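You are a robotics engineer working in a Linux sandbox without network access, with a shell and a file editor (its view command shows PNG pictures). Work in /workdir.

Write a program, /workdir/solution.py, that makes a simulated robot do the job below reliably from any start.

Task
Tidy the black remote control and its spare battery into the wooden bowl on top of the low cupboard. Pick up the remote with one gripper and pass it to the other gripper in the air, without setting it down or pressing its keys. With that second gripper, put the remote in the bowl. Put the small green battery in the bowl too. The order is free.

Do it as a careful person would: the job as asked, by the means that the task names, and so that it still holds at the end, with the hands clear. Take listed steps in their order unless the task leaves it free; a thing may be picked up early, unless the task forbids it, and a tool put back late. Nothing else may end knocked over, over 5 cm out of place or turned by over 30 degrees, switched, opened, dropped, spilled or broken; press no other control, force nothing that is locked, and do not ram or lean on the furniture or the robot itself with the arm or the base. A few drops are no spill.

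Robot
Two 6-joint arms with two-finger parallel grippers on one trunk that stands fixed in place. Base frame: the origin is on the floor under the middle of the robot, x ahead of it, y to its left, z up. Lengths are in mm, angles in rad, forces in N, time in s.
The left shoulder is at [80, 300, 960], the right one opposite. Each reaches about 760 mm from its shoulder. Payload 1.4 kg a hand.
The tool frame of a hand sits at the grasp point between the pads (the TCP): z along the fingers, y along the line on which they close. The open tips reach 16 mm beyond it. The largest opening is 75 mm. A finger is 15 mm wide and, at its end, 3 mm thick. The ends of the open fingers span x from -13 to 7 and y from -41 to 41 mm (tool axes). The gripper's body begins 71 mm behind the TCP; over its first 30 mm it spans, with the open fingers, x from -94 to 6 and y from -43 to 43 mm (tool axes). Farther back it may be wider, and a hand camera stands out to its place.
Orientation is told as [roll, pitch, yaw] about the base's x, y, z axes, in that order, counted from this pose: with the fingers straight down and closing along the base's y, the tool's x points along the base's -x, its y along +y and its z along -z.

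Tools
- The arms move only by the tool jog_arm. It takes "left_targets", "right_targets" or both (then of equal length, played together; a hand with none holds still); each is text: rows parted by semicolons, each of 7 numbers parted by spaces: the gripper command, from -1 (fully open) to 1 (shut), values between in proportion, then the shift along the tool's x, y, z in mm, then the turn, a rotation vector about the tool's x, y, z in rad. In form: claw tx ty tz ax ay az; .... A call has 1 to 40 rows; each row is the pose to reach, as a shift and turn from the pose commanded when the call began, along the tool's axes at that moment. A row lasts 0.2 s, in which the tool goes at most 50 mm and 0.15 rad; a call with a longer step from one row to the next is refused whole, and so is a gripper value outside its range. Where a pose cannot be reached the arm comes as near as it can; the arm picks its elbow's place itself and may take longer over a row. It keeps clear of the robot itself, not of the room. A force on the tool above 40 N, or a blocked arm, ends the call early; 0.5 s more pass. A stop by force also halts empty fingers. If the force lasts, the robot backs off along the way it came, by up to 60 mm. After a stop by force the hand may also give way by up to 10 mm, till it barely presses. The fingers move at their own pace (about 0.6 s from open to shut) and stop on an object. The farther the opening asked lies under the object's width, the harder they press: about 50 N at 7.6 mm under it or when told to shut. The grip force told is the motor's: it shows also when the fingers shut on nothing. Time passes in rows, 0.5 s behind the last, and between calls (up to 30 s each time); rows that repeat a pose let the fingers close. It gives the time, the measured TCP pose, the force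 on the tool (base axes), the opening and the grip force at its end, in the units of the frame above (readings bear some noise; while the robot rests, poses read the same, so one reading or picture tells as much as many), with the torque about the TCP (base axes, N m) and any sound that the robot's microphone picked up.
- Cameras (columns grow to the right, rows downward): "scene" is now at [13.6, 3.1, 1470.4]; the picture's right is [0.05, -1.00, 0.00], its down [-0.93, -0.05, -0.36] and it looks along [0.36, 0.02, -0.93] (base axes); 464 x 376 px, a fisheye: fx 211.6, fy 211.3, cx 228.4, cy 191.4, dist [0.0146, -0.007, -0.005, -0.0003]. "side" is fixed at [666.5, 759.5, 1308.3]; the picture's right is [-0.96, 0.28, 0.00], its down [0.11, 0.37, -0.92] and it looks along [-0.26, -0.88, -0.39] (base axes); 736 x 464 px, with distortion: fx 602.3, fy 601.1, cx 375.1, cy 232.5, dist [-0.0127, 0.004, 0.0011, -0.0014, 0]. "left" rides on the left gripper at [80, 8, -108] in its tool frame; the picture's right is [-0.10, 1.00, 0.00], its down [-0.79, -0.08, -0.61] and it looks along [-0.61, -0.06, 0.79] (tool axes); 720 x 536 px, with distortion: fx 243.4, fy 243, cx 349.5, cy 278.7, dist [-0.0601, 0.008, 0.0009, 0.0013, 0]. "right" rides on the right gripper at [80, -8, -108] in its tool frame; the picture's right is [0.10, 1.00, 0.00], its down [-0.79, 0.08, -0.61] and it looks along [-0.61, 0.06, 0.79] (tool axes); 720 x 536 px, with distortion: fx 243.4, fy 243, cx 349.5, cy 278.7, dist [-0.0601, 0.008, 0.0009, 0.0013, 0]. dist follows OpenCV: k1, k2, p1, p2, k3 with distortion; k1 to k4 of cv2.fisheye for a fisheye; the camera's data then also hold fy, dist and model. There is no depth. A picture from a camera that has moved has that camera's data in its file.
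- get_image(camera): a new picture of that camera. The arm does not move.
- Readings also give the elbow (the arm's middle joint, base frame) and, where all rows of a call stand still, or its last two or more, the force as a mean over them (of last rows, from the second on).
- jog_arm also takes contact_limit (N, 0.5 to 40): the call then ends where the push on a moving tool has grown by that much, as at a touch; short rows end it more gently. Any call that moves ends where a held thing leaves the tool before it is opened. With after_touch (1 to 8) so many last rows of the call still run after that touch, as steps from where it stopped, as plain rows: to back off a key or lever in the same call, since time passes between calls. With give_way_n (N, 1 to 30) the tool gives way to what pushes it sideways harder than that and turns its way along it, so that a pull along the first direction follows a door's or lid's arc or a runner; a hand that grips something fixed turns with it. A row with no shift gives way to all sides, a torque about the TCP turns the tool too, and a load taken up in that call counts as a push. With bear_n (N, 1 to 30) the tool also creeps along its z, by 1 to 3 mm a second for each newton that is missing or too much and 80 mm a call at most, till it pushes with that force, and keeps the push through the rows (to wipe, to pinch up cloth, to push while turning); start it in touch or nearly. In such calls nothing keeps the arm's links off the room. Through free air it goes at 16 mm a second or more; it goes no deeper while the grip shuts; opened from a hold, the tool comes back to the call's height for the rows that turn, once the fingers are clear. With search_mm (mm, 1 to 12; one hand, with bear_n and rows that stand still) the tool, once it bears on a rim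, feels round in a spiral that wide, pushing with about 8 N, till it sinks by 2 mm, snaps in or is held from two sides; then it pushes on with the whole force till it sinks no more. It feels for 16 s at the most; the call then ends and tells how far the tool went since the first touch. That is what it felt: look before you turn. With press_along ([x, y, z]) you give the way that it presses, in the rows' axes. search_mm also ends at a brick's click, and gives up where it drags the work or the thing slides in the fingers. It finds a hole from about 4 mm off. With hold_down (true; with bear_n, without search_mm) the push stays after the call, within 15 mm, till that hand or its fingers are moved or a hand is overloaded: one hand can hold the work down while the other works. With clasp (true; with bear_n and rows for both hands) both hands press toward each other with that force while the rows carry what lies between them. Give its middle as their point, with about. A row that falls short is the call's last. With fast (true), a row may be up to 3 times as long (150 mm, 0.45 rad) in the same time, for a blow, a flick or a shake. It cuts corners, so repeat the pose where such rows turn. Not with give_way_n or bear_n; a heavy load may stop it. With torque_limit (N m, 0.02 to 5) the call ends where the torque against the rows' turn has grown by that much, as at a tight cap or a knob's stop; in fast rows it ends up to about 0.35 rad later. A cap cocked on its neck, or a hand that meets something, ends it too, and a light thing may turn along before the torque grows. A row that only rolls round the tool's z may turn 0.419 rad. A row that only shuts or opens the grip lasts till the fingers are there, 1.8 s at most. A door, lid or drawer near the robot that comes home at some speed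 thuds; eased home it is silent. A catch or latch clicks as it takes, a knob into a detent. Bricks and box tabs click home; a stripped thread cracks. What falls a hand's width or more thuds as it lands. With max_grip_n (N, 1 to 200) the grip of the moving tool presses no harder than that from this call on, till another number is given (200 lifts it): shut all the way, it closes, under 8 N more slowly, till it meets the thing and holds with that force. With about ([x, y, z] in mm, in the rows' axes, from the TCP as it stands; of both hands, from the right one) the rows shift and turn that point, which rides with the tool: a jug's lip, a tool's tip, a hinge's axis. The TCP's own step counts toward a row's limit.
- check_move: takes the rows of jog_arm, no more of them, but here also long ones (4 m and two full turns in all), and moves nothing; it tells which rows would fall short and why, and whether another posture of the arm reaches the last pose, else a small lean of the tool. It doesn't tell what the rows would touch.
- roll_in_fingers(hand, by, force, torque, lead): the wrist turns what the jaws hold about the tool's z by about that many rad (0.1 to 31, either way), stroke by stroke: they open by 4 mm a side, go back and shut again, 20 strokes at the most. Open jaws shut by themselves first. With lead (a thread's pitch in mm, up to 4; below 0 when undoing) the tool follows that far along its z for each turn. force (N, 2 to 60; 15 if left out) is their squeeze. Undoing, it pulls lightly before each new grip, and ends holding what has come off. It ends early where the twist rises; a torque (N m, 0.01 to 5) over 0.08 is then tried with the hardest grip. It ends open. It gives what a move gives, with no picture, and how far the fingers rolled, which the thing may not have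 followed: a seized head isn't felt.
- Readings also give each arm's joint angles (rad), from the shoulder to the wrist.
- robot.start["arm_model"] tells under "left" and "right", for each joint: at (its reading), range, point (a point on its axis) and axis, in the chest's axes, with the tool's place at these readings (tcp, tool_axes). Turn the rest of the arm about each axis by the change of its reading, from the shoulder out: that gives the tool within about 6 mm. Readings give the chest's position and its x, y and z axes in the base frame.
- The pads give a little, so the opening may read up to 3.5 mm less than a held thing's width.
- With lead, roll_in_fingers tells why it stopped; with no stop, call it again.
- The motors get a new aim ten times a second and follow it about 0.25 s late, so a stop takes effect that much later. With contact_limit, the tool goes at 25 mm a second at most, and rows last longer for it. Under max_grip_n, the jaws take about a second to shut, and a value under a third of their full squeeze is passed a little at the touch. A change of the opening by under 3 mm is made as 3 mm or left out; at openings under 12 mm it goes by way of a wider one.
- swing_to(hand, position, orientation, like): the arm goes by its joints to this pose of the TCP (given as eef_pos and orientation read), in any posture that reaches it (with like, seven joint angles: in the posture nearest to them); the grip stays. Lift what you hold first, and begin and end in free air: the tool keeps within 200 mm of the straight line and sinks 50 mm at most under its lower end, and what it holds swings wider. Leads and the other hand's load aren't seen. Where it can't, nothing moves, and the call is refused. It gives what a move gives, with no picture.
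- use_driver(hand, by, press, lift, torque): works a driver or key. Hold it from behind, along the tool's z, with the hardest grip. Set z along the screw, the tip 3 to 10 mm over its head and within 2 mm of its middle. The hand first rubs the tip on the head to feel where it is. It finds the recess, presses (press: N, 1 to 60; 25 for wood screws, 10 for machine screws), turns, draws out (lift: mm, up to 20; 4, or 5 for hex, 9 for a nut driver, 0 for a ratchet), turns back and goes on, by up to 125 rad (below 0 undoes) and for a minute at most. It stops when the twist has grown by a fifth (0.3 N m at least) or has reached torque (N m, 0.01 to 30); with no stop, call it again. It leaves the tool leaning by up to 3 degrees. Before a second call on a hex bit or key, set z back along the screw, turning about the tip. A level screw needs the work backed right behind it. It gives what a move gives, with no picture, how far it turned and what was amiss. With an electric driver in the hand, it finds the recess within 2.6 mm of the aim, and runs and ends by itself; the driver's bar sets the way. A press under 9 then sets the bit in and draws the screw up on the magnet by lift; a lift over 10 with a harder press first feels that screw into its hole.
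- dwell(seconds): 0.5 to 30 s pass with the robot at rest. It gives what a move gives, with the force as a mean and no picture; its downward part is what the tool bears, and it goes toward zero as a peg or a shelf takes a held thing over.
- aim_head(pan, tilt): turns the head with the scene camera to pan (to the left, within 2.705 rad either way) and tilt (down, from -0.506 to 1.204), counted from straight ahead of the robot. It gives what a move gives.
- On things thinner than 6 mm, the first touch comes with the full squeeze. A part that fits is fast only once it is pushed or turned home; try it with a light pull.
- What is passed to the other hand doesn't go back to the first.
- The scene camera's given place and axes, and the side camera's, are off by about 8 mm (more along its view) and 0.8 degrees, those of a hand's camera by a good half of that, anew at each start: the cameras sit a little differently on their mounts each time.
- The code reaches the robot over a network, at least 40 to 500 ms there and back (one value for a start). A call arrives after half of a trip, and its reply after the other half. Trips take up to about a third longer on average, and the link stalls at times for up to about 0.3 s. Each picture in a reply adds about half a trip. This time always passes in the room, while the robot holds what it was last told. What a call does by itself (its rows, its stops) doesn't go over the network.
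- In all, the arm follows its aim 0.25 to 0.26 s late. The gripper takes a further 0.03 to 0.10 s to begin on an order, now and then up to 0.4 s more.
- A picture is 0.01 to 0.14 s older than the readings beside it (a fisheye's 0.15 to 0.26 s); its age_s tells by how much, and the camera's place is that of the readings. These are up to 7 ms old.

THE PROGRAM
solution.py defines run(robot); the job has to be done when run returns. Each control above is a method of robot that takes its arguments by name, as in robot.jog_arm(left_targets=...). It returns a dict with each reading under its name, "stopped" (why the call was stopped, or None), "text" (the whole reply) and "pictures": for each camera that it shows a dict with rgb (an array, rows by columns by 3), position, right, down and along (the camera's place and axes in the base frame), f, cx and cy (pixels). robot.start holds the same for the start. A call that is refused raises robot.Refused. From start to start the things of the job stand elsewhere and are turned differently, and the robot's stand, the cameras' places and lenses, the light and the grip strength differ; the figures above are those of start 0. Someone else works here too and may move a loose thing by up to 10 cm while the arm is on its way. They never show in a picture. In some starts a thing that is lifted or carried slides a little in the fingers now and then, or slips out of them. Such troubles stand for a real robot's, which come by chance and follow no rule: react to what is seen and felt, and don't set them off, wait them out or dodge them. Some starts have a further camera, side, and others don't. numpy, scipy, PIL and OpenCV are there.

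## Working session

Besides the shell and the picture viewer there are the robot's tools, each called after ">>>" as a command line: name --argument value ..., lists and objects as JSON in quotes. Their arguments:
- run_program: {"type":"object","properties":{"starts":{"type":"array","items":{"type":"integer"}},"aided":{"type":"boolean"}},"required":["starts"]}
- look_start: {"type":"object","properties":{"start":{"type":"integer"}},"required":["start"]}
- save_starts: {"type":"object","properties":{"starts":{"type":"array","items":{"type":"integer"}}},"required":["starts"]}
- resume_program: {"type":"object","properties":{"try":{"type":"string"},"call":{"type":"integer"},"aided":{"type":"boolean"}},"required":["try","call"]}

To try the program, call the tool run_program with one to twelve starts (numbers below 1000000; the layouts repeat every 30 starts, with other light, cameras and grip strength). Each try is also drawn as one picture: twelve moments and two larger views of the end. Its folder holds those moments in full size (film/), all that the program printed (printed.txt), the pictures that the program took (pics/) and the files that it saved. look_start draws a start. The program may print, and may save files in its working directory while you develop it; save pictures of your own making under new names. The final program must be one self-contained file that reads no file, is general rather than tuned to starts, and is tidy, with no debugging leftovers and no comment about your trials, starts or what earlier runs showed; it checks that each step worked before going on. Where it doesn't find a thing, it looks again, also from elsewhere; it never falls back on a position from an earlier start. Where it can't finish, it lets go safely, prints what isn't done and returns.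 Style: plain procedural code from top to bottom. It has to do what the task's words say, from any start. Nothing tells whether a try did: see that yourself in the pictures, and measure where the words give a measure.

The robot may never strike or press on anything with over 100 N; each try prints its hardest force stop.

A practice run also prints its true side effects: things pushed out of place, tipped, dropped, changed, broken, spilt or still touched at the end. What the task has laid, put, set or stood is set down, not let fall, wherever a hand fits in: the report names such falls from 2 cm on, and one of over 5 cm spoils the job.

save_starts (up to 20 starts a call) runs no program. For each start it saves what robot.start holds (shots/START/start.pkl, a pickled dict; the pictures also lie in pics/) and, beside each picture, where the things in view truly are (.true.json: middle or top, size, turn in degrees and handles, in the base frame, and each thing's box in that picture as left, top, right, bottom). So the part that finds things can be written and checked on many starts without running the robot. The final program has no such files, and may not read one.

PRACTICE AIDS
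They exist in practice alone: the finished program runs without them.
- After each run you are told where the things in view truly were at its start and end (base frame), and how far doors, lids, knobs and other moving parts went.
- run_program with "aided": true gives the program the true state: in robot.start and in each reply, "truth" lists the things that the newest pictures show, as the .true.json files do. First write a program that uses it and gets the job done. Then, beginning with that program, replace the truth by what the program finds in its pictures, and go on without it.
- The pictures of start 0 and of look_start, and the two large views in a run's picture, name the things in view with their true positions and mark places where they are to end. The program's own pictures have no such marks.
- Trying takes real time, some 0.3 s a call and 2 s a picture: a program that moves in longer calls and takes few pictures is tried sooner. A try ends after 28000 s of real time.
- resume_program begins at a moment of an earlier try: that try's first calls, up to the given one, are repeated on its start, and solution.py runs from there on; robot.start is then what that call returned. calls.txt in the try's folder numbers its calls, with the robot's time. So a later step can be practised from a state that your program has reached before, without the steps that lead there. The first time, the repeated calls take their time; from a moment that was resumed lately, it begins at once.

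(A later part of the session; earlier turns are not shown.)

```bash
cd /workdir; mkdir -p dev; cat > dev/lay.py <<'E'
import json,glob,pickle,os
import numpy as np
for s in sorted(int(x) for x in os.listdir('shots')):
    if not os.path.exists(f'shots/{s}/start.pkl'): continue
    d=pickle.load(open(f'shots/{s}/start.pkl','rb'))
    th={}
    for f in glob.glob(f'shots/{s}/pics/*.true.json'):
        for t in json.load(open(f))['things']:
            th[(t['name'],tuple(t['centre']))]=t
    print('==',s,d['left_eef_pos'],d['right_eef_pos'],d['head pan, tilt'],d['chest position'], {c:p['rgb'].shape[:2] for c,p in d['pictures'].items()})
    for k,t in sorted(th.items()):
        if 'key' in k[0] and 'power' not in k[0]: continue
        print('    ',t['name'],t['centre'],t.get('size'),t.get('yaw'),t.get('tilt'),t.get('foot_top_z'))
E
python3 dev/lay.py
```

```text
== 0 [306.5, 300.5, 885.4] [399.0, -299.4, 885.0] [0.052, 1.201] [-0.2, 0.1, 960.0] {'scene': (376, 464), 'right': (536, 720), 'left': (536, 720), 'side': (464, 736)}
     left games cupboard drawer [493.0, 325.0, 671.0] None None None None
     rechargeable battery [560.0, -36.0, 807.0] [14.0, 50.0, 14.0] 94.0 0 [800.0, 814.0]
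     remote control [694.0, -181.0, 809.0] [48.0, 180.0, 18.0] 87.0 0 [800.0, 818.0]
     remote control power key [628.0, -177.0, 820.0] None None None None
     right games cupboard drawer [493.0, -125.0, 671.0] None None None None
     slate coaster [681.0, 401.0, 803.0] [96.0, 96.0, 6.0] -90.0 0 [800.0, 806.0]
     slate coaster [682.0, 398.0, 809.0] [96.0, 96.0, 6.0] -93.0 0 [806.0, 812.0]
     wooden salad bowl [475.0, 160.0, 855.0] [220.0, 217.0, 110.0] 97.0 0 [800.0, 910.0]
== 1 [305.7, 300.4, 885.4] [397.4, -303.2, 884.7] [0.021, 0.969] [0.1, 0.1, 960.0] {'scene': (376, 464), 'right': (536, 720), 'left': (536, 720), 'side': (464, 736)}
     film disc [624.0, 561.0, 801.0] [120.0, 120.0, 2.0] -180.0 0 [800.0, 802.0]
     left games cupboard drawer [493.0, 375.0, 671.0] None None None None
     rechargeable battery [408.0, 10.0, 807.0] [14.0, 50.0, 14.0] -133.0 0 [800.0, 814.0]
     remote control [570.0, -168.0, 809.0] [48.0, 180.0, 18.0] -64.0 0 [800.0, 818.0]
     remote control power key [629.0, -139.0, 820.0] None None None None
     right games cupboard drawer [493.0, -75.0, 671.0] None None None None
     slate coaster [572.0, 448.0, 809.0] [96.0, 96.0, 6.0] -93.0 0 [806.0, 812.0]
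     wooden salad bowl [530.0, 235.0, 855.0] [220.0, 217.0, 110.0] 88.0 0 [800.0, 910.0]
== 2 [394.4, 300.0, 889.7] [398.1, -299.6, 884.1] [-0.496, 1.122] [-0.2, -0.0, 959.8] {'scene': (376, 464), 'right': (536, 720), 'left': (536, 720), 'side': (464, 736)}
     film disc [635.0, 391.0, 801.0] [120.0, 120.0, 2.0] -180.0 0 [800.0, 802.0]
     left games cupboard drawer [443.0, 275.0, 671.0] None None None None
     rechargeable battery [547.0, -159.0, 807.0] [14.0, 50.0, 14.0] 138.0 0 [800.0, 814.0]
     remote control [439.0, -270.0, 809.0] [48.0, 180.0, 18.0] 14.0 0 [800.0, 818.0]
     remote control power key [424.0, -206.0, 820.0] None None None None
     right games cupboard drawer [443.0, -175.0, 671.0] None None None None
     slate coaster [582.0, 282.0, 803.0] [96.0, 96.0, 6.0] -90.0 0 [800.0, 806.0]
     slate coaster [583.0, 279.0, 809.0] [96.0, 96.0, 6.0] -93.0 0 [806.0, 812.0]
     wooden salad bowl [541.0, 81.0, 855.0] [220.0, 217.0, 110.0] 81.0 0 [800.0, 910.0]
== 3 [395.1, 301.6, 892.0] [396.7, -300.7, 885.6] [0.623, 1.028] [0.1, 0.2, 960.0] {'scene': (376, 464), 'right': (536, 720), 'left': (536, 720), 'side': (464, 736)}
     film disc [636.0, 561.0, 801.0] [120.0, 120.0, 2.0] -180.0 0 [800.0, 802.0]
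     left games cupboard drawer [493.0, 375.0, 671.0] None None None None
     rechargeable battery [575.0, 125.0, 807.0] [14.0, 50.0, 14.0] -147.0 0 [800.0, 814.0]
     remote control [535.0, -59.0, 809.0] [48.0, 180.0, 18.0] 58.0 0 [800.0, 818.0]
     remote control power key [479.0, -24.0, 820.0] None None None None
     right games cupboard drawer [493.0, -75.0, 671.0] None None None None
     slate coaster [583.0, 451.0, 803.0] [96.0, 96.0, 6.0] -90.0 0 [800.0, 806.0]
     slate coaster [584.0, 448.0, 809.0] [96.0, 96.0, 6.0] -93.0 0 [806.0, 812.0]
     wooden salad bowl [456.0, 313.0, 855.0] [220.0, 217.0, 110.0] 180.0 0 [800.0, 910.0]
== 5 [397.6, 299.7, 885.5] [397.9, -300.6, 884.7] [-0.401, 1.201] [0.1, -0.2, 960.0] {'scene': (376, 464), 'right': (536, 720), 'left': (536, 720), 'side': (464, 736)}
     film disc [635.0, 404.0, 801.0] [120.0, 120.0, 2.0] -180.0 0 [800.0, 802.0]
     left games cupboard drawer [443.0, 275.0, 671.0] None None None None
     rechargeable battery [468.0, -94.0, 807.0] [14.0, 50.0, 14.0] 160.0 0 [800.0, 814.0]
     remote control [438.0, -325.0, 809.0] [48.0, 180.0, 18.0] -35.0 0 [800.0, 818.0]
     remote control power key [475.0, -271.0, 820.0] None None None None
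     right games cupboard drawer [443.0, -175.0, 671.0] None None None None
     slate coaster [582.0, 295.0, 803.0] [96.0, 96.0, 6.0] -90.0 0 [800.0, 806.0]
     slate coaster [583.0, 292.0, 809.0] [96.0, 96.0, 6.0] -93.0 0 [806.0, 812.0]
     wooden salad bowl [437.0, 85.0, 855.0] [220.0, 217.0, 110.0] 72.0 0 [800.0, 910.0]
== 6 [306.8, 298.3, 884.7] [399.2, -299.8, 884.3] [-0.194, 1.009] [0.1, -0.1, 960.0] {'scene': (376, 464), 'right': (536, 720), 'left': (536, 720), 'side': (464, 736)}
     film disc [615.0, 511.0, 801.0] [120.0, 120.0, 2.0] -180.0 0 [800.0, 802.0]
     left games cupboard drawer [493.0, 325.0, 671.0] None None None None
     rechargeable battery [431.0, -46.0, 807.0] [14.0, 50.0, 14.0] -54.0 0 [800.0, 814.0]
     remote control [513.0, -241.0, 809.0] [48.0, 180.0, 18.0] 93.0 0 [800.0, 818.0]
     remote control power key [447.0, -244.0, 820.0] None None None None
     right games cupboard drawer [493.0, -125.0, 671.0] None None None None
     slate coaster [562.0, 401.0, 803.0] [96.0, 96.0, 6.0] -90.0 0 [800.0, 806.0]
     slate coaster [563.0, 398.0, 809.0] [96.0, 96.0, 6.0] -93.0 0 [806.0, 812.0]
     wooden salad bowl [486.0, 155.0, 855.0] [220.0, 217.0, 110.0] -112.0 0 [800.0, 910.0]
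== 7 [395.1, 301.1, 887.0] [396.0, -297.4, 884.0] [-0.307, 0.864] [0.1, 0.0, 959.8] {'scene': (376, 464), 'right': (536, 720), 'left': (536, 720), 'side': (464, 736)}
     film disc [635.0, 535.0, 801.0] [120.0, 120.0, 2.0] -180.0 0 [800.0, 802.0]
     left games cupboard drawer [443.0, 375.0, 671.0] None None None None
     rechargeable battery [483.0, -56.0, 807.0] [14.0, 50.0, 14.0] -110.0 0 [800.0, 814.0]
     remote control [403.0, -166.0, 809.0] [48.0, 180.0, 18.0] 72.0 0 [800.0, 818.0]
     remote control power key [340.0, -146.0, 820.0] None None None None
     right games cupboard drawer [443.0, -75.0, 671.0] None None None None
     slate coaster [582.0, 426.0, 803.0] [96.0, 96.0, 6.0] -90.0 0 [800.0, 806.0]
     slate coaster [583.0, 423.0, 809.0] [96.0, 96.0, 6.0] -93.0 0 [806.0, 812.0]
     wooden salad bowl [450.0, 221.0, 855.0] [220.0, 217.0, 110.0] -172.0 0 [800.0, 910.0]
== 8 [396.8, 300.5, 885.3] [397.8, -301.9, 884.4] [0.094, 0.805] [-0.1, -0.1, 960.1] {'scene': (376, 464), 'right': (536, 720), 'left': (536, 720), 'side': (464, 736)}
     left games cupboard drawer [493.0, 325.0, 671.0] None None None None
     rechargeable battery [488.0, -103.0, 807.0] [14.0, 50.0, 14.0] 110.0 0 [800.0, 814.0]
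     remote control [559.0, -266.0, 809.0] [48.0, 180.0, 18.0] 51.0 0 [800.0, 818.0]
     remote control power key [508.0, -224.0, 820.0] None None None None
     right games cupboard drawer [493.0, -125.0, 671.0] None None None None
     slate coaster [684.0, 401.0, 803.0] [96.0, 96.0, 6.0] -90.0 0 [800.0, 806.0]
     slate coaster [685.0, 398.0, 809.0] [96.0, 96.0, 6.0] -93.0 0 [806.0, 812.0]
     wooden salad bowl [587.0, 144.0, 855.0] [220.0, 217.0, 110.0] 47.0 0 [800.0, 910.0]
== 9 [396.7, 301.0, 885.3] [397.5, -299.7, 884.3] [-0.086, 1.201] [-0.2, -0.2, 960.0] {'scene': (376, 464), 'right': (536, 720), 'left': (536, 720), 'side': (464, 736)}
     film disc [735.0, 527.0, 801.0] [120.0, 120.0, 2.0] -180.0 0 [800.0, 802.0]
     left games cupboard drawer [543.0, 375.0, 671.0] None None None None
     rechargeable battery [643.0, -87.0, 807.0] [14.0, 50.0, 14.0] 157.0 0 [800.0, 814.0]
     remote control [456.0, -235.0, 809.0] [48.0, 180.0, 18.0] -6.0 0 [800.0, 818.0]
     remote control power key [463.0, -169.0, 820.0] None None None None
     right games cupboard drawer [543.0, -75.0, 671.0] None None None None
     slate coaster [683.0, 414.0, 809.0] [96.0, 96.0, 6.0] -93.0 0 [806.0, 812.0]
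     wooden salad bowl [624.0, 179.0, 855.0] [220.0, 217.0, 110.0] -71.0 0 [800.0, 910.0]
== 10 [393.8, 300.5, 891.8] [397.9, -303.3, 884.7] [0.485, 1.058] [0.0, -0.0, 959.9] {'scene': (376, 464), 'right': (536, 720), 'left': (536, 720), 'side': (464, 736)}
     film disc [735.0, 488.0, 801.0] [120.0, 120.0, 2.0] -180.0 0 [800.0, 802.0]
     left games cupboard drawer [543.0, 375.0, 671.0] None None None None
     rechargeable battery [667.0, -55.0, 807.0] [14.0, 50.0, 14.0] 8.0 0 [800.0, 814.0]
     remote control [658.0, -201.0, 809.0] [48.0, 180.0, 18.0] 2.0 0 [800.0, 818.0]
     remote control power key [656.0, -135.0, 820.0] None None None None
     right games cupboard drawer [543.0, -75.0, 671.0] None None None None
     slate coaster [682.0, 379.0, 803.0] [96.0, 96.0, 6.0] -90.0 0 [800.0, 806.0]
     slate coaster [683.0, 376.0, 809.0] [96.0, 96.0, 6.0] -93.0 0 [806.0, 812.0]
     wooden salad bowl [588.0, 142.0, 855.0] [220.0, 217.0, 110.0] 29.0 0 [800.0, 910.0]
== 11 [295.7, 247.2, 888.1] [341.6, -520.0, 886.8] [0.147, 1.028] [0.1, 0.1, 960.0] {'scene': (376, 464), 'right': (536, 720), 'left': (536, 720), 'side': (464, 736)}
     film disc [632.0, 511.0, 801.0] [120.0, 120.0, 2.0] -180.0 0 [800.0, 802.0]
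     left games cupboard drawer [493.0, 325.0, 671.0] None None None None
     rechargeable battery [542.0, 102.0, 807.0] [14.0, 50.0, 14.0] 139.0 0 [800.0, 814.0]
     remote control [545.0, -290.0, 809.0] [48.0, 180.0, 18.0] 140.0 0 [800.0, 818.0]
     remote control power key [502.0, -340.0, 820.0] None None None None
     slate coaster [579.0, 401.0, 803.0] [96.0, 96.0, 6.0] -90.0 0 [800.0, 806.0]
     slate coaster [580.0, 398.0, 809.0] [96.0, 96.0, 6.0] -93.0 0 [806.0, 812.0]
     wooden salad bowl [452.0, 263.0, 855.0] [220.0, 217.0, 110.0] 180.0 0 [800.0, 910.0]
== 12 [307.2, 297.8, 884.6] [397.7, -297.0, 884.1] [-0.309, 0.991] [0.0, -0.2, 959.9] {'scene': (376, 464), 'right': (536, 720), 'left': (536, 720), 'side': (464, 736)}
     film disc [685.0, 435.0, 801.0] [120.0, 120.0, 2.0] -180.0 0 [800.0, 802.0]
     left games cupboard drawer [493.0, 325.0, 671.0] None None None None
     rechargeable battery [415.0, 40.0, 807.0] [14.0, 50.0, 14.0] 139.0 0 [800.0, 814.0]
     remote control [567.0, -178.0, 809.0] [48.0, 180.0, 18.0] 151.0 0 [800.0, 818.0]
     remote control power key [535.0, -236.0, 820.0] None None None None
     right games cupboard drawer [493.0, -125.0, 671.0] None None None None
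     slate coaster [632.0, 325.0, 803.0] [96.0, 96.0, 6.0] -90.0 0 [800.0, 806.0]
     slate coaster [633.0, 322.0, 809.0] [96.0, 96.0, 6.0] -93.0 0 [806.0, 812.0]
     wooden salad bowl [505.0, 187.0, 855.0] [220.0, 217.0, 110.0] 180.0 0 [800.0, 910.0]
== 13 [398.7, 303.1, 886.3] [397.9, -299.6, 884.5] [0.565, 1.136] [0.1, -0.1, 960.0] {'scene': (376, 464), 'right': (536, 720), 'left': (536, 720), 'side': (464, 736)}
     film disc [685.0, 463.0, 801.0] [120.0, 120.0, 2.0] -180.0 0 [800.0, 802.0]
     left games cupboard drawer [493.0, 325.0, 671.0] None None None None
     rechargeable battery [544.0, 26.0, 807.0] [14.0, 50.0, 14.0] -2.0 0 [800.0, 814.0]
     remote control [543.0, -184.0, 809.0] [48.0, 180.0, 18.0] -10.0 0 [800.0, 818.0]
     remote control power key [555.0, -119.0, 820.0] None None None None
     right games cupboard drawer [493.0, -125.0, 671.0] None None None None
     slate coaster [632.0, 354.0, 803.0] [96.0, 96.0, 6.0] -90.0 0 [800.0, 806.0]
     slate coaster [633.0, 351.0, 809.0] [96.0, 96.0, 6.0] -93.0 0 [806.0, 812.0]
     wooden salad bowl [443.0, 226.0, 855.0] [220.0, 217.0, 110.0] -86.0 0 [800.0, 910.0]
== 14 [397.9, 303.1, 884.8] [395.7, -303.4, 883.8] [-0.251, 0.717] [0.0, -0.0, 960.1] {'scene': (376, 464), 'right': (536, 720), 'left': (536, 720), 'side': (464, 736)}
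     film disc [670.0, 511.0, 801.0] [120.0, 120.0, 2.0] -180.0 0 [800.0, 802.0]
     left games cupboard drawer [443.0, 325.0, 671.0] None None None None
     rechargeable battery [352.0, 23.0, 807.0] [14.0, 50.0, 14.0] 55.0 0 [800.0, 814.0]
     remote control [563.0, -216.0, 809.0] [48.0, 180.0, 18.0] 2.0 0 [800.0, 818.0]
     remote control power key [561.0, -150.0, 820.0] None None None None
     right games cupboard drawer [443.0, -125.0, 671.0] None None None None
     slate coaster [617.0, 401.0, 803.0] [96.0, 96.0, 6.0] -90.0 0 [800.0, 806.0]
     slate coaster [618.0, 398.0, 809.0] [96.0, 96.0, 6.0] -93.0 0 [806.0, 812.0]
     wooden salad bowl [574.0, 171.0, 855.0] [220.0, 217.0, 110.0] 67.0 0 [800.0, 910.0]
== 15 [302.6, 300.2, 886.6] [398.4, -299.0, 884.5] [-0.033, 1.063] [0.0, 0.1, 960.1] {'scene': (376, 464), 'right': (536, 720), 'left': (536, 720), 'side': (464, 736)}
     left games cupboard drawer [493.0, 325.0, 671.0] None None None None
     rechargeable battery [433.0, -53.0, 807.0] [14.0, 50.0, 14.0] 35.0 0 [800.0, 814.0]
     remote control [486.0, -204.0, 809.0] [48.0, 180.0, 18.0] 15.0 0 [800.0, 818.0]
     remote control power key [469.0, -140.0, 820.0] None None None None
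     right games cupboard drawer [493.0, -125.0, 671.0] None None None None
     slate coaster [662.0, 398.0, 809.0] [96.0, 96.0, 6.0] -93.0 0 [806.0, 812.0]
     wooden salad bowl [486.0, 170.0, 855.0] [220.0, 217.0, 110.0] 168.0 0 [800.0, 910.0]
== 16 [306.8, 299.7, 885.0] [399.0, -299.5, 884.5] [0.403, 1.201] [0.0, -0.0, 959.9] {'scene': (376, 464), 'right': (536, 720), 'left': (536, 720), 'side': (464, 736)}
     left games cupboard drawer [493.0, 325.0, 671.0] None None None None
     rechargeable battery [532.0, 12.0, 807.0] [14.0, 50.0, 14.0] -57.0 0 [800.0, 814.0]
     remote control [399.0, -132.0, 809.0] [48.0, 180.0, 18.0] -155.0 0 [800.0, 818.0]
     remote control power key [426.0, -192.0, 820.0] None None None None
     right games cupboard drawer [493.0, -125.0, 671.0] None None None None
     slate coaster [597.0, 401.0, 803.0] [96.0, 96.0, 6.0] -90.0 0 [800.0, 806.0]
     slate coaster [598.0, 398.0, 809.0] [96.0, 96.0, 6.0] -93.0 0 [806.0, 812.0]
     wooden salad bowl [502.0, 199.0, 855.0] [220.0, 217.0, 110.0] 173.0 0 [800.0, 910.0]
== 17 [307.4, 301.8, 885.0] [397.5, -302.6, 883.9] [-0.22, 1.03] [0.1, -0.1, 960.0] {'scene': (376, 464), 'right': (536, 720), 'left': (536, 720), 'side': (464, 736)}
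     left games cupboard drawer [493.0, 325.0, 671.0] None None None None
     rechargeable battery [497.0, 7.0, 807.0] [14.0, 50.0, 14.0] -126.0 0 [800.0, 814.0]
     remote control [521.0, -279.0, 809.0] [48.0, 180.0, 18.0] -166.0 0 [800.0, 818.0]
     remote control power key [537.0, -343.0, 820.0] None None None None
     right games cupboard drawer [493.0, -125.0, 671.0] None None None None
     slate coaster [593.0, 401.0, 803.0] [96.0, 96.0, 6.0] -90.0 0 [800.0, 806.0]
     slate coaster [594.0, 398.0, 809.0] [96.0, 96.0, 6.0] -93.0 0 [806.0, 812.0]
     wooden salad bowl [520.0, 211.0, 855.0] [220.0, 217.0, 110.0] -89.0 0 [800.0, 910.0]
== 18 [399.0, 301.1, 886.2] [397.4, -302.9, 884.5] [0.25, 1.065] [-0.1, 0.0, 960.0] {'scene': (376, 464), 'right': (536, 720), 'left': (536, 720), 'side': (464, 736)}
     film disc [685.0, 445.0, 801.0] [120.0, 120.0, 2.0] -180.0 0 [800.0, 802.0]
     left games cupboard drawer [493.0, 325.0, 671.0] None None None None
     rechargeable battery [428.0, -45.0, 807.0] [14.0, 50.0, 14.0] -118.0 0 [800.0, 814.0]
     remote control [495.0, -276.0, 809.0] [48.0, 180.0, 18.0] 27.0 0 [800.0, 818.0]
     remote control power key [465.0, -217.0, 820.0] None None None None
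     right games cupboard drawer [493.0, -125.0, 671.0] None None None None
     slate coaster [632.0, 336.0, 803.0] [96.0, 96.0, 6.0] -90.0 0 [800.0, 806.0]
     slate coaster [633.0, 333.0, 809.0] [96.0, 96.0, 6.0] -93.0 0 [806.0, 812.0]
     wooden salad bowl [551.0, 134.0, 855.0] [220.0, 217.0, 110.0] 83.0 0 [800.0, 910.0]
== 19 [305.5, 302.3, 884.6] [397.2, -300.0, 884.3] [-0.283, 0.735] [-0.0, -0.0, 960.1] {'scene': (376, 464), 'right': (536, 720), 'left': (536, 720), 'side': (464, 736)}
     left games cupboard drawer [493.0, 325.0, 671.0] None None None None
     rechargeable battery [563.0, -68.0, 807.0] [14.0, 50.0, 14.0] 100.0 0 [800.0, 814.0]
     remote control [462.0, -203.0, 809.0] [48.0, 180.0, 18.0] -29.0 0 [800.0, 818.0]
     remote control power key [493.0, -145.0, 820.0] None None None None
     right games cupboard drawer [493.0, -125.0, 671.0] None None None None
     slate coaster [578.0, 401.0, 803.0] [96.0, 96.0, 6.0] -90.0 0 [800.0, 806.0]
     slate coaster [579.0, 398.0, 809.0] [96.0, 96.0, 6.0] -93.0 0 [806.0, 812.0]
     wooden salad bowl [465.0, 142.0, 855.0] [220.0, 217.0, 110.0] -44.0 0 [800.0, 910.0]
== 20 [308.9, 302.3, 885.8] [397.8, -302.9, 884.5] [-0.215, 0.707] [0.0, 0.1, 960.0] {'scene': (376, 464), 'right': (536, 720), 'left': (536, 720), 'side': (464, 736)}
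     left games cupboard drawer [493.0, 375.0, 671.0] None None None None
     rechargeable battery [455.0, 1.0, 807.0] [14.0, 50.0, 14.0] -89.0 0 [800.0, 814.0]
     remote control [621.0, -167.0, 809.0] [48.0, 180.0, 18.0] 169.0 0 [800.0, 818.0]
     remote control power key [608.0, -232.0, 820.0] None None None None
     right games cupboard drawer [493.0, -75.0, 671.0] None None None None
     slate coaster [675.0, 451.0, 803.0] [96.0, 96.0, 6.0] -90.0 0 [800.0, 806.0]
     slate coaster [676.0, 448.0, 809.0] [96.0, 96.0, 6.0] -93.0 0 [806.0, 812.0]
     wooden salad bowl [503.0, 238.0, 855.0] [220.0, 217.0, 110.0] 22.0 0 [800.0, 910.0]
== 21 [401.0, 301.9, 889.2] [398.1, -300.7, 884.3] [0.086, 1.201] [0.0, 0.1, 960.1] {'scene': (376, 464), 'right': (536, 720), 'left': (536, 720), 'side': (464, 736)}
     film disc [593.0, 511.0, 801.0] [120.0, 120.0, 2.0] -180.0 0 [800.0, 802.0]
     left games cupboard drawer [443.0, 325.0, 671.0] None None None None
     rechargeable battery [383.0, 75.0, 807.0] [14.0, 50.0, 14.0] -77.0 0 [800.0, 814.0]
     remote control [524.0, -180.0, 809.0] [48.0, 180.0, 18.0] -148.0 0 [800.0, 818.0]
     remote control power key [559.0, -236.0, 820.0] None None None None
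     right games cupboard drawer [443.0, -125.0, 671.0] None None None None
     slate coaster [540.0, 401.0, 803.0] [96.0, 96.0, 6.0] -90.0 0 [800.0, 806.0]
     slate coaster [541.0, 398.0, 809.0] [96.0, 96.0, 6.0] -93.0 0 [806.0, 812.0]
     wooden salad bowl [413.0, 263.0, 855.0] [220.0, 217.0, 110.0] 180.0 0 [800.0, 910.0]
== 22 [306.2, 299.8, 884.5] [398.2, -301.9, 884.0] [0.113, 0.723] [-0.0, -0.1, 959.9] {'scene': (376, 464), 'right': (536, 720), 'left': (536, 720), 'side': (464, 736)}
     film disc [685.0, 442.0, 801.0] [120.0, 120.0, 2.0] -180.0 0 [800.0, 802.0]
     left games cupboard drawer [493.0, 325.0, 671.0] None None None None
     rechargeable battery [421.0, -115.0, 807.0] [14.0, 50.0, 14.0] -55.0 0 [800.0, 814.0]
     remote control [563.0, -251.0, 809.0] [48.0, 180.0, 18.0] -172.0 0 [800.0, 818.0]
     remote control power key [572.0, -316.0, 820.0] None None None None
     right games cupboard drawer [493.0, -125.0, 671.0] None None None None
     slate coaster [632.0, 333.0, 803.0] [96.0, 96.0, 6.0] -90.0 0 [800.0, 806.0]
     slate coaster [633.0, 330.0, 809.0] [96.0, 96.0, 6.0] -93.0 0 [806.0, 812.0]
     wooden salad bowl [505.0, 194.0, 855.0] [220.0, 217.0, 110.0] 180.0 0 [800.0, 910.0]
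== 23 [304.4, 302.6, 888.4] [397.5, -301.2, 884.5] [-0.134, 0.89] [0.0, -0.1, 960.1] {'scene': (376, 464), 'right': (536, 720), 'left': (536, 720), 'side': (464, 736)}
     left games cupboard drawer [543.0, 375.0, 671.0] None None None None
     rechargeable battery [496.0, 21.0, 807.0] [14.0, 50.0, 14.0] -63.0 0 [800.0, 814.0]
     remote control [660.0, -236.0, 809.0] [48.0, 180.0, 18.0] 142.0 0 [800.0, 818.0]
     remote control power key [619.0, -288.0, 820.0] None None None None
     right games cupboard drawer [543.0, -75.0, 671.0] None None None None
     slate coaster [710.0, 451.0, 803.0] [96.0, 96.0, 6.0] -90.0 0 [800.0, 806.0]
     slate coaster [711.0, 448.0, 809.0] [96.0, 96.0, 6.0] -93.0 0 [806.0, 812.0]
     wooden salad bowl [517.0, 377.0, 855.0] [220.0, 217.0, 110.0] -80.0 0 [800.0, 910.0]
== 24 [496.8, 303.1, 885.9] [399.1, -300.1, 884.2] [-0.305, 0.841] [-0.0, 0.1, 959.9] {'scene': (376, 464), 'right': (536, 720), 'left': (536, 720), 'side': (464, 736)}
     film disc [633.0, 511.0, 801.0] [120.0, 120.0, 2.0] -180.0 0 [800.0, 802.0]
     left games cupboard drawer [493.0, 325.0, 671.0] None None None None
     lounge blind slat 28 [915.0, 201.0, 1000.0] None None None None
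     lounge blind slat 29 [915.0, 201.0, 956.0] None None None None
     rechargeable battery [522.0, -57.0, 807.0] [14.0, 50.0, 14.0] 148.0 0 [800.0, 814.0]
     remote control [448.0, -249.0, 809.0] [48.0, 180.0, 18.0] 110.0 0 [800.0, 818.0]
     remote control power key [386.0, -272.0, 820.0] None None None None
     right games cupboard drawer [493.0, -125.0, 671.0] None None None None
     slate coaster [580.0, 401.0, 803.0] [96.0, 96.0, 6.0] -90.0 0 [800.0, 806.0]
     slate coaster [581.0, 398.0, 809.0] [96.0, 96.0, 6.0] -93.0 0 [806.0, 812.0]
     wooden salad bowl [506.0, 179.0, 855.0] [220.0, 217.0, 110.0] -18.0 0 [800.0, 910.0]
== 25 [398.4, 297.8, 887.1] [398.5, -300.1, 885.7] [-0.084, 1.201] [-0.1, -0.0, 960.0] {'scene': (376, 464), 'right': (536, 720), 'left': (536, 720), 'side': (464, 736)}
     film disc [615.0, 511.0, 801.0] [120.0, 120.0, 2.0] -180.0 0 [800.0, 802.0]
     left games cupboard drawer [493.0, 325.0, 671.0] None None None None
     rechargeable battery [421.0, 104.0, 807.0] [14.0, 50.0, 14.0] 78.0 0 [800.0, 814.0]
     remote control [472.0, -101.0, 809.0] [48.0, 180.0, 18.0] 64.0 0 [800.0, 818.0]
     remote control power key [413.0, -72.0, 820.0] None None None None
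     right games cupboard drawer [493.0, -125.0, 671.0] None None None None
     slate coaster [562.0, 401.0, 803.0] [96.0, 96.0, 6.0] -90.0 0 [800.0, 806.0]
     slate coaster [563.0, 398.0, 809.0] [96.0, 96.0, 6.0] -93.0 0 [806.0, 812.0]
     wooden salad bowl [435.0, 263.0, 855.0] [220.0, 217.0, 110.0] 180.0 0 [800.0, 910.0]
== 26 [396.6, 301.1, 884.6] [397.3, -302.7, 884.7] [0.356, 0.745] [-0.2, 0.1, 960.1] {'scene': (376, 464), 'right': (536, 720), 'left': (536, 720), 'side': (464, 736)}
     film disc [724.0, 511.0, 801.0] [120.0, 120.0, 2.0] -180.0 0 [800.0, 802.0]
     left games cupboard drawer [493.0, 325.0, 671.0] None None None None
     rechargeable battery [606.0, 13.0, 807.0] [14.0, 50.0, 14.0] 133.0 0 [800.0, 814.0]
     remote control [558.0, -141.0, 809.0] [48.0, 180.0, 18.0] 74.0 0 [800.0, 818.0]
     remote control power key [494.0, -123.0, 820.0] None None None None
     right games cupboard drawer [493.0, -125.0, 671.0] None None None None
     slate coaster [672.0, 398.0, 809.0] [96.0, 96.0, 6.0] -93.0 0 [806.0, 812.0]
     wooden salad bowl [619.0, 191.0, 855.0] [220.0, 217.0, 110.0] -89.0 0 [800.0, 910.0]
== 27 [396.6, 302.9, 884.9] [398.1, -301.2, 884.1] [0.204, 0.937] [-0.2, 0.1, 960.0] {'scene': (376, 464), 'right': (536, 720), 'left': (536, 720), 'side': (464, 736)}
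     left games cupboard drawer [543.0, 375.0, 671.0] None None None None
     rechargeable battery [509.0, -64.0, 807.0] [14.0, 50.0, 14.0] 62.0 0 [800.0, 814.0]
     remote control [496.0, -197.0, 809.0] [48.0, 180.0, 18.0] 7.0 0 [800.0, 818.0]
     remote control power key [488.0, -131.0, 820.0] None None None None
     right games cupboard drawer [543.0, -75.0, 671.0] None None None None
     slate coaster [682.0, 378.0, 803.0] [96.0, 96.0, 6.0] -90.0 0 [800.0, 806.0]
     slate coaster [683.0, 375.0, 809.0] [96.0, 96.0, 6.0] -93.0 0 [806.0, 812.0]
     wooden salad bowl [621.0, 179.0, 855.0] [220.0, 217.0, 110.0] 84.0 0 [800.0, 910.0]
== 28 [398.0, 303.2, 885.2] [397.7, -303.1, 884.1] [-0.115, 1.045] [-0.0, -0.0, 960.0] {'scene': (376, 464), 'right': (536, 720), 'left': (536, 720), 'side': (464, 736)}
     film disc [680.0, 511.0, 801.0] [120.0, 120.0, 2.0] -180.0 0 [800.0, 802.0]
     left games cupboard drawer [443.0, 325.0, 671.0] None None None None
     rechargeable battery [435.0, 60.0, 807.0] [14.0, 50.0, 14.0] 111.0 0 [800.0, 814.0]
     remote control [390.0, -278.0, 809.0] [48.0, 180.0, 18.0] -5.0 0 [800.0, 818.0]
     remote control power key [396.0, -212.0, 820.0] None None None None
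     right games cupboard drawer [443.0, -125.0, 671.0] None None None None
     slate coaster [627.0, 401.0, 803.0] [96.0, 96.0, 6.0] -90.0 0 [800.0, 806.0]
     slate coaster [628.0, 398.0, 809.0] [96.0, 96.0, 6.0] -93.0 0 [806.0, 812.0]
     wooden salad bowl [452.0, 212.0, 855.0] [220.0, 217.0, 110.0] -86.0 0 [800.0, 910.0]
== 29 [397.4, 299.9, 885.2] [397.7, -300.3, 884.3] [0.347, 1.075] [-0.0, -0.0, 960.0] {'scene': (376, 464), 'right': (536, 720), 'left': (536, 720), 'side': (464, 736)}
     film disc [734.0, 561.0, 801.0] [120.0, 120.0, 2.0] -180.0 0 [800.0, 802.0]
     left games cupboard drawer [493.0, 375.0, 671.0] None None None None
     rechargeable battery [598.0, -86.0, 807.0] [14.0, 50.0, 14.0] 176.0 0 [800.0, 814.0]
     remote control [558.0, -198.0, 809.0] [48.0, 180.0, 18.0] -78.0 0 [800.0, 818.0]
     remote control power key [623.0, -185.0, 820.0] None None None None
     right games cupboard drawer [493.0, -75.0, 671.0] None None None None
     slate coaster [681.0, 451.0, 803.0] [96.0, 96.0, 6.0] -90.0 0 [800.0, 806.0]
     slate coaster [682.0, 448.0, 809.0] [96.0, 96.0, 6.0] -93.0 0 [806.0, 812.0]
     wooden salad bowl [440.0, 269.0, 855.0] [220.0, 217.0, 110.0] 179.0 0 [800.0, 910.0]
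== 34 [400.2, 297.9, 886.5] [397.2, -301.0, 884.1] [0.428, 0.628] [-0.1, 0.1, 960.0] {'scene': (376, 464), 'right': (536, 720), 'left': (536, 720), 'side': (464, 736)}
     film disc [598.0, 561.0, 801.0] [120.0, 120.0, 2.0] -180.0 0 [800.0, 802.0]
     left games cupboard drawer [443.0, 375.0, 671.0] None None None None
     rechargeable battery [519.0, -22.0, 807.0] [14.0, 50.0, 14.0] -53.0 0 [800.0, 814.0]
     remote control [455.0, -150.0, 809.0] [48.0, 180.0, 18.0] -40.0 0 [800.0, 818.0]
     remote control power key [497.0, -99.0, 820.0] None None None None
     right games cupboard drawer [443.0, -75.0, 671.0] None None None None
     slate coaster [545.0, 451.0, 803.0] [96.0, 96.0, 6.0] -90.0 0 [800.0, 806.0]
     slate coaster [546.0, 448.0, 809.0] [96.0, 96.0, 6.0] -93.0 0 [806.0, 812.0]
     wooden salad bowl [409.0, 263.0, 855.0] [220.0, 217.0, 110.0] 179.0 0 [800.0, 910.0]
```

```bash
cd /workdir; cat > dev/mont.py <<'E'
import pickle,os,cv2,numpy as np,sys
ss=[s for s in sorted(int(x) for x in os.listdir('shots')) if os.path.exists(f'shots/{s}/start.pkl')]
D={s:pickle.load(open(f'shots/{s}/start.pkl','rb')) for s in ss}
for cam,n,cols,sc in (('scene',15,4,1.0),('side',30,5,0.5)):
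  for k in range(0,30,n):
    ims=[]
    for s in ss[k:k+n]:
        im=D[s]['pictures'][cam]['rgb'][:,:,::-1].copy()
        im=cv2.resize(im,None,fx=sc,fy=sc,interpolation=cv2.INTER_AREA)
        cv2.putText(im,str(s),(5,25),0,0.8,(0,255,255),2); ims.append(im)
    while len(ims)%cols: ims.append(ims[0]*0)
    cv2.imwrite(f'dev/m_{cam}_{k}.png',np.vstack([np.hstack(ims[i:i+cols]) for i in range(0,len(ims),cols)]))
for s in ss:
    p=D[s]['pictures']
    print(s,[ (c,p[c]['f'],p[c]['cx'],p[c]['cy']) for c in p], p['side']['position'])
E
python3 dev/mont.py
```

```text
0 [('scene', 211.6, 228.4, 191.4), ('right', 243.4, 349.5, 278.7), ('left', 243.4, 349.5, 278.7), ('side', 602.3, 375.1, 232.5)] [ 666.5  759.5 1308.3]
1 [('scene', 211.6, 228.4, 191.4), ('right', 243.4, 349.5, 278.7), ('left', 243.4, 349.5, 278.7), ('side', 577.3, 375.1, 232.5)] [ 573.9  802.3 1339.3]
2 [('scene', 211.6, 228.4, 191.4), ('right', 243.4, 349.5, 278.7), ('left', 243.4, 349.5, 278.7), ('side', 596.8, 375.1, 232.5)] [  22.1  675.4 1185.8]
3 [('scene', 211.6, 228.4, 191.4), ('right', 243.4, 349.5, 278.7), ('left', 243.4, 349.5, 278.7), ('side', 538.5, 375.1, 232.5)] [ 601.8  868.9 1191.3]
5 [('scene', 211.6, 228.4, 191.4), ('right', 243.4, 349.5, 278.7), ('left', 243.4, 349.5, 278.7), ('side', 616.2, 375.1, 232.5)] [ -165.9 -1109.1  1204.8]
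6 [('scene', 211.6, 228.4, 191.4), ('right', 243.4, 349.5, 278.7), ('left', 243.4, 349.5, 278.7), ('side', 616.2, 375.1, 232.5)] [-360.7 -835.8 1347.8]
7 [('scene', 211.6, 228.4, 191.4), ('right', 243.4, 349.5, 278.7), ('left', 243.4, 349.5, 278.7), ('side', 616.2, 375.1, 232.5)] [-249.5 -954.7 1311.7]
8 [('scene', 211.6, 228.4, 191.4), ('right', 243.4, 349.5, 278.7), ('left', 243.4, 349.5, 278.7), ('side', 589.9, 375.1, 232.5)] [ 605.9  760.2 1367.8]
9 [('scene', 211.6, 228.4, 191.4), ('right', 243.4, 349.5, 278.7), ('left', 243.4, 349.5, 278.7), ('side', 552.4, 375.1, 232.5)] [ 587.1 -864.  1183.1]
10 [('scene', 211.6, 228.4, 191.4), ('right', 243.4, 349.5, 278.7), ('left', 243.4, 349.5, 278.7), ('side', 616.2, 375.1, 232.5)] [  379.5 -1102.4  1358.6]
11 [('scene', 211.6, 228.4, 191.4), ('right', 243.4, 349.5, 278.7), ('left', 243.4, 349.5, 278.7), ('side', 616.2, 375.1, 232.5)] [  575.9 -1320.9  1216.7]
12 [('scene', 211.6, 228.4, 191.4), ('right', 243.4, 349.5, 278.7), ('left', 243.4, 349.5, 278.7), ('side', 616.2, 375.1, 232.5)] [ -232.7 -1358.7  1500.8]
13 [('scene', 211.6, 228.4, 191.4), ('right', 243.4, 349.5, 278.7), ('left', 243.4, 349.5, 278.7), ('side', 449.8, 375.1, 232.5)] [ 654.5 -687.9 1338.4]
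14 [('scene', 211.6, 228.4, 191.4), ('right', 243.4, 349.5, 278.7), ('left', 243.4, 349.5, 278.7), ('side', 503.8, 375.1, 232.5)] [ 424.7 -828.8 1340.5]
15 [('scene', 211.6, 228.4, 191.4), ('right', 243.4, 349.5, 278.7), ('left', 243.4, 349.5, 278.7), ('side', 616.2, 375.1, 232.5)] [ 102.3 -751.9 1182. ]
16 [('scene', 211.6, 228.4, 191.4), ('right', 243.4, 349.5, 278.7), ('left', 243.4, 349.5, 278.7), ('side', 616.2, 375.1, 232.5)] [  69.  -759.8 1165.9]
17 [('scene', 211.6, 228.4, 191.4), ('right', 243.4, 349.5, 278.7), ('left', 243.4, 349.5, 278.7), ('side', 616.2, 375.1, 232.5)] [ -274.9 -1406.9  1408.2]
18 [('scene', 211.6, 228.4, 191.4), ('right', 243.4, 349.5, 278.7), ('left', 243.4, 349.5, 278.7), ('side', 616.2, 375.1, 232.5)] [-176.4 -989.8 1378.6]
19 [('scene', 211.6, 228.4, 191.4), ('right', 243.4, 349.5, 278.7), ('left', 243.4, 349.5, 278.7), ('side', 534.1, 375.1, 232.5)] [ 667.1  731.8 1285.5]
20 [('scene', 211.6, 228.4, 191.4), ('right', 243.4, 349.5, 278.7), ('left', 243.4, 349.5, 278.7), ('side', 616.2, 375.1, 232.5)] [  -62.7 -1425.7  1464.2]
21 [('scene', 211.6, 228.4, 191.4), ('right', 243.4, 349.5, 278.7), ('left', 243.4, 349.5, 278.7), ('side', 616.2, 375.1, 232.5)] [ -66.5  671.6 1335.4]
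22 [('scene', 211.6, 228.4, 191.4), ('right', 243.4, 349.5, 278.7), ('left', 243.4, 349.5, 278.7), ('side', 541.0, 375.1, 232.5)] [ 722.9  709.5 1300.6]
23 [('scene', 211.6, 228.4, 191.4), ('right', 243.4, 349.5, 278.7), ('left', 243.4, 349.5, 278.7), ('side', 616.2, 375.1, 232.5)] [ 139.4 1286.9 1210.7]
24 [('scene', 211.6, 228.4, 191.4), ('right', 243.4, 349.5, 278.7), ('left', 243.4, 349.5, 278.7), ('side', 496.8, 375.1, 232.5)] [ 604.1 -742.9 1349.2]
25 [('scene', 211.6, 228.4, 191.4), ('right', 243.4, 349.5, 278.7), ('left', 243.4, 349.5, 278.7), ('side', 616.2, 375.1, 232.5)] [ -412.9 -1270.4  1462.7]
26 [('scene', 211.6, 228.4, 191.4), ('right', 243.4, 349.5, 278.7), ('left', 243.4, 349.5, 278.7), ('side', 567.4, 375.1, 232.5)] [ 651.7 -764.  1306.1]
27 [('scene', 211.6, 228.4, 191.4), ('right', 243.4, 349.5, 278.7), ('left', 243.4, 349.5, 278.7), ('side', 599.6, 375.1, 232.5)] [ 630.5  761.4 1363.8]
28 [('scene', 211.6, 228.4, 191.4), ('right', 243.4, 349.5, 278.7), ('left', 243.4, 349.5, 278.7), ('side', 549.6, 375.1, 232.5)] [  46.7 -800.7 1235.5]
29 [('scene', 211.6, 228.4, 191.4), ('right', 243.4, 349.5, 278.7), ('left', 243.4, 349.5, 278.7), ('side', 512.4, 375.1, 232.5)] [ 519.  -726.2 1307.2]
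34 [('scene', 211.6, 228.4, 191.4), ('right', 243.4, 349.5, 278.7), ('left', 243.4, 349.5, 278.7), ('side', 584.1, 375.1, 232.5)] [-155.1 -589.4 1245.5]
```

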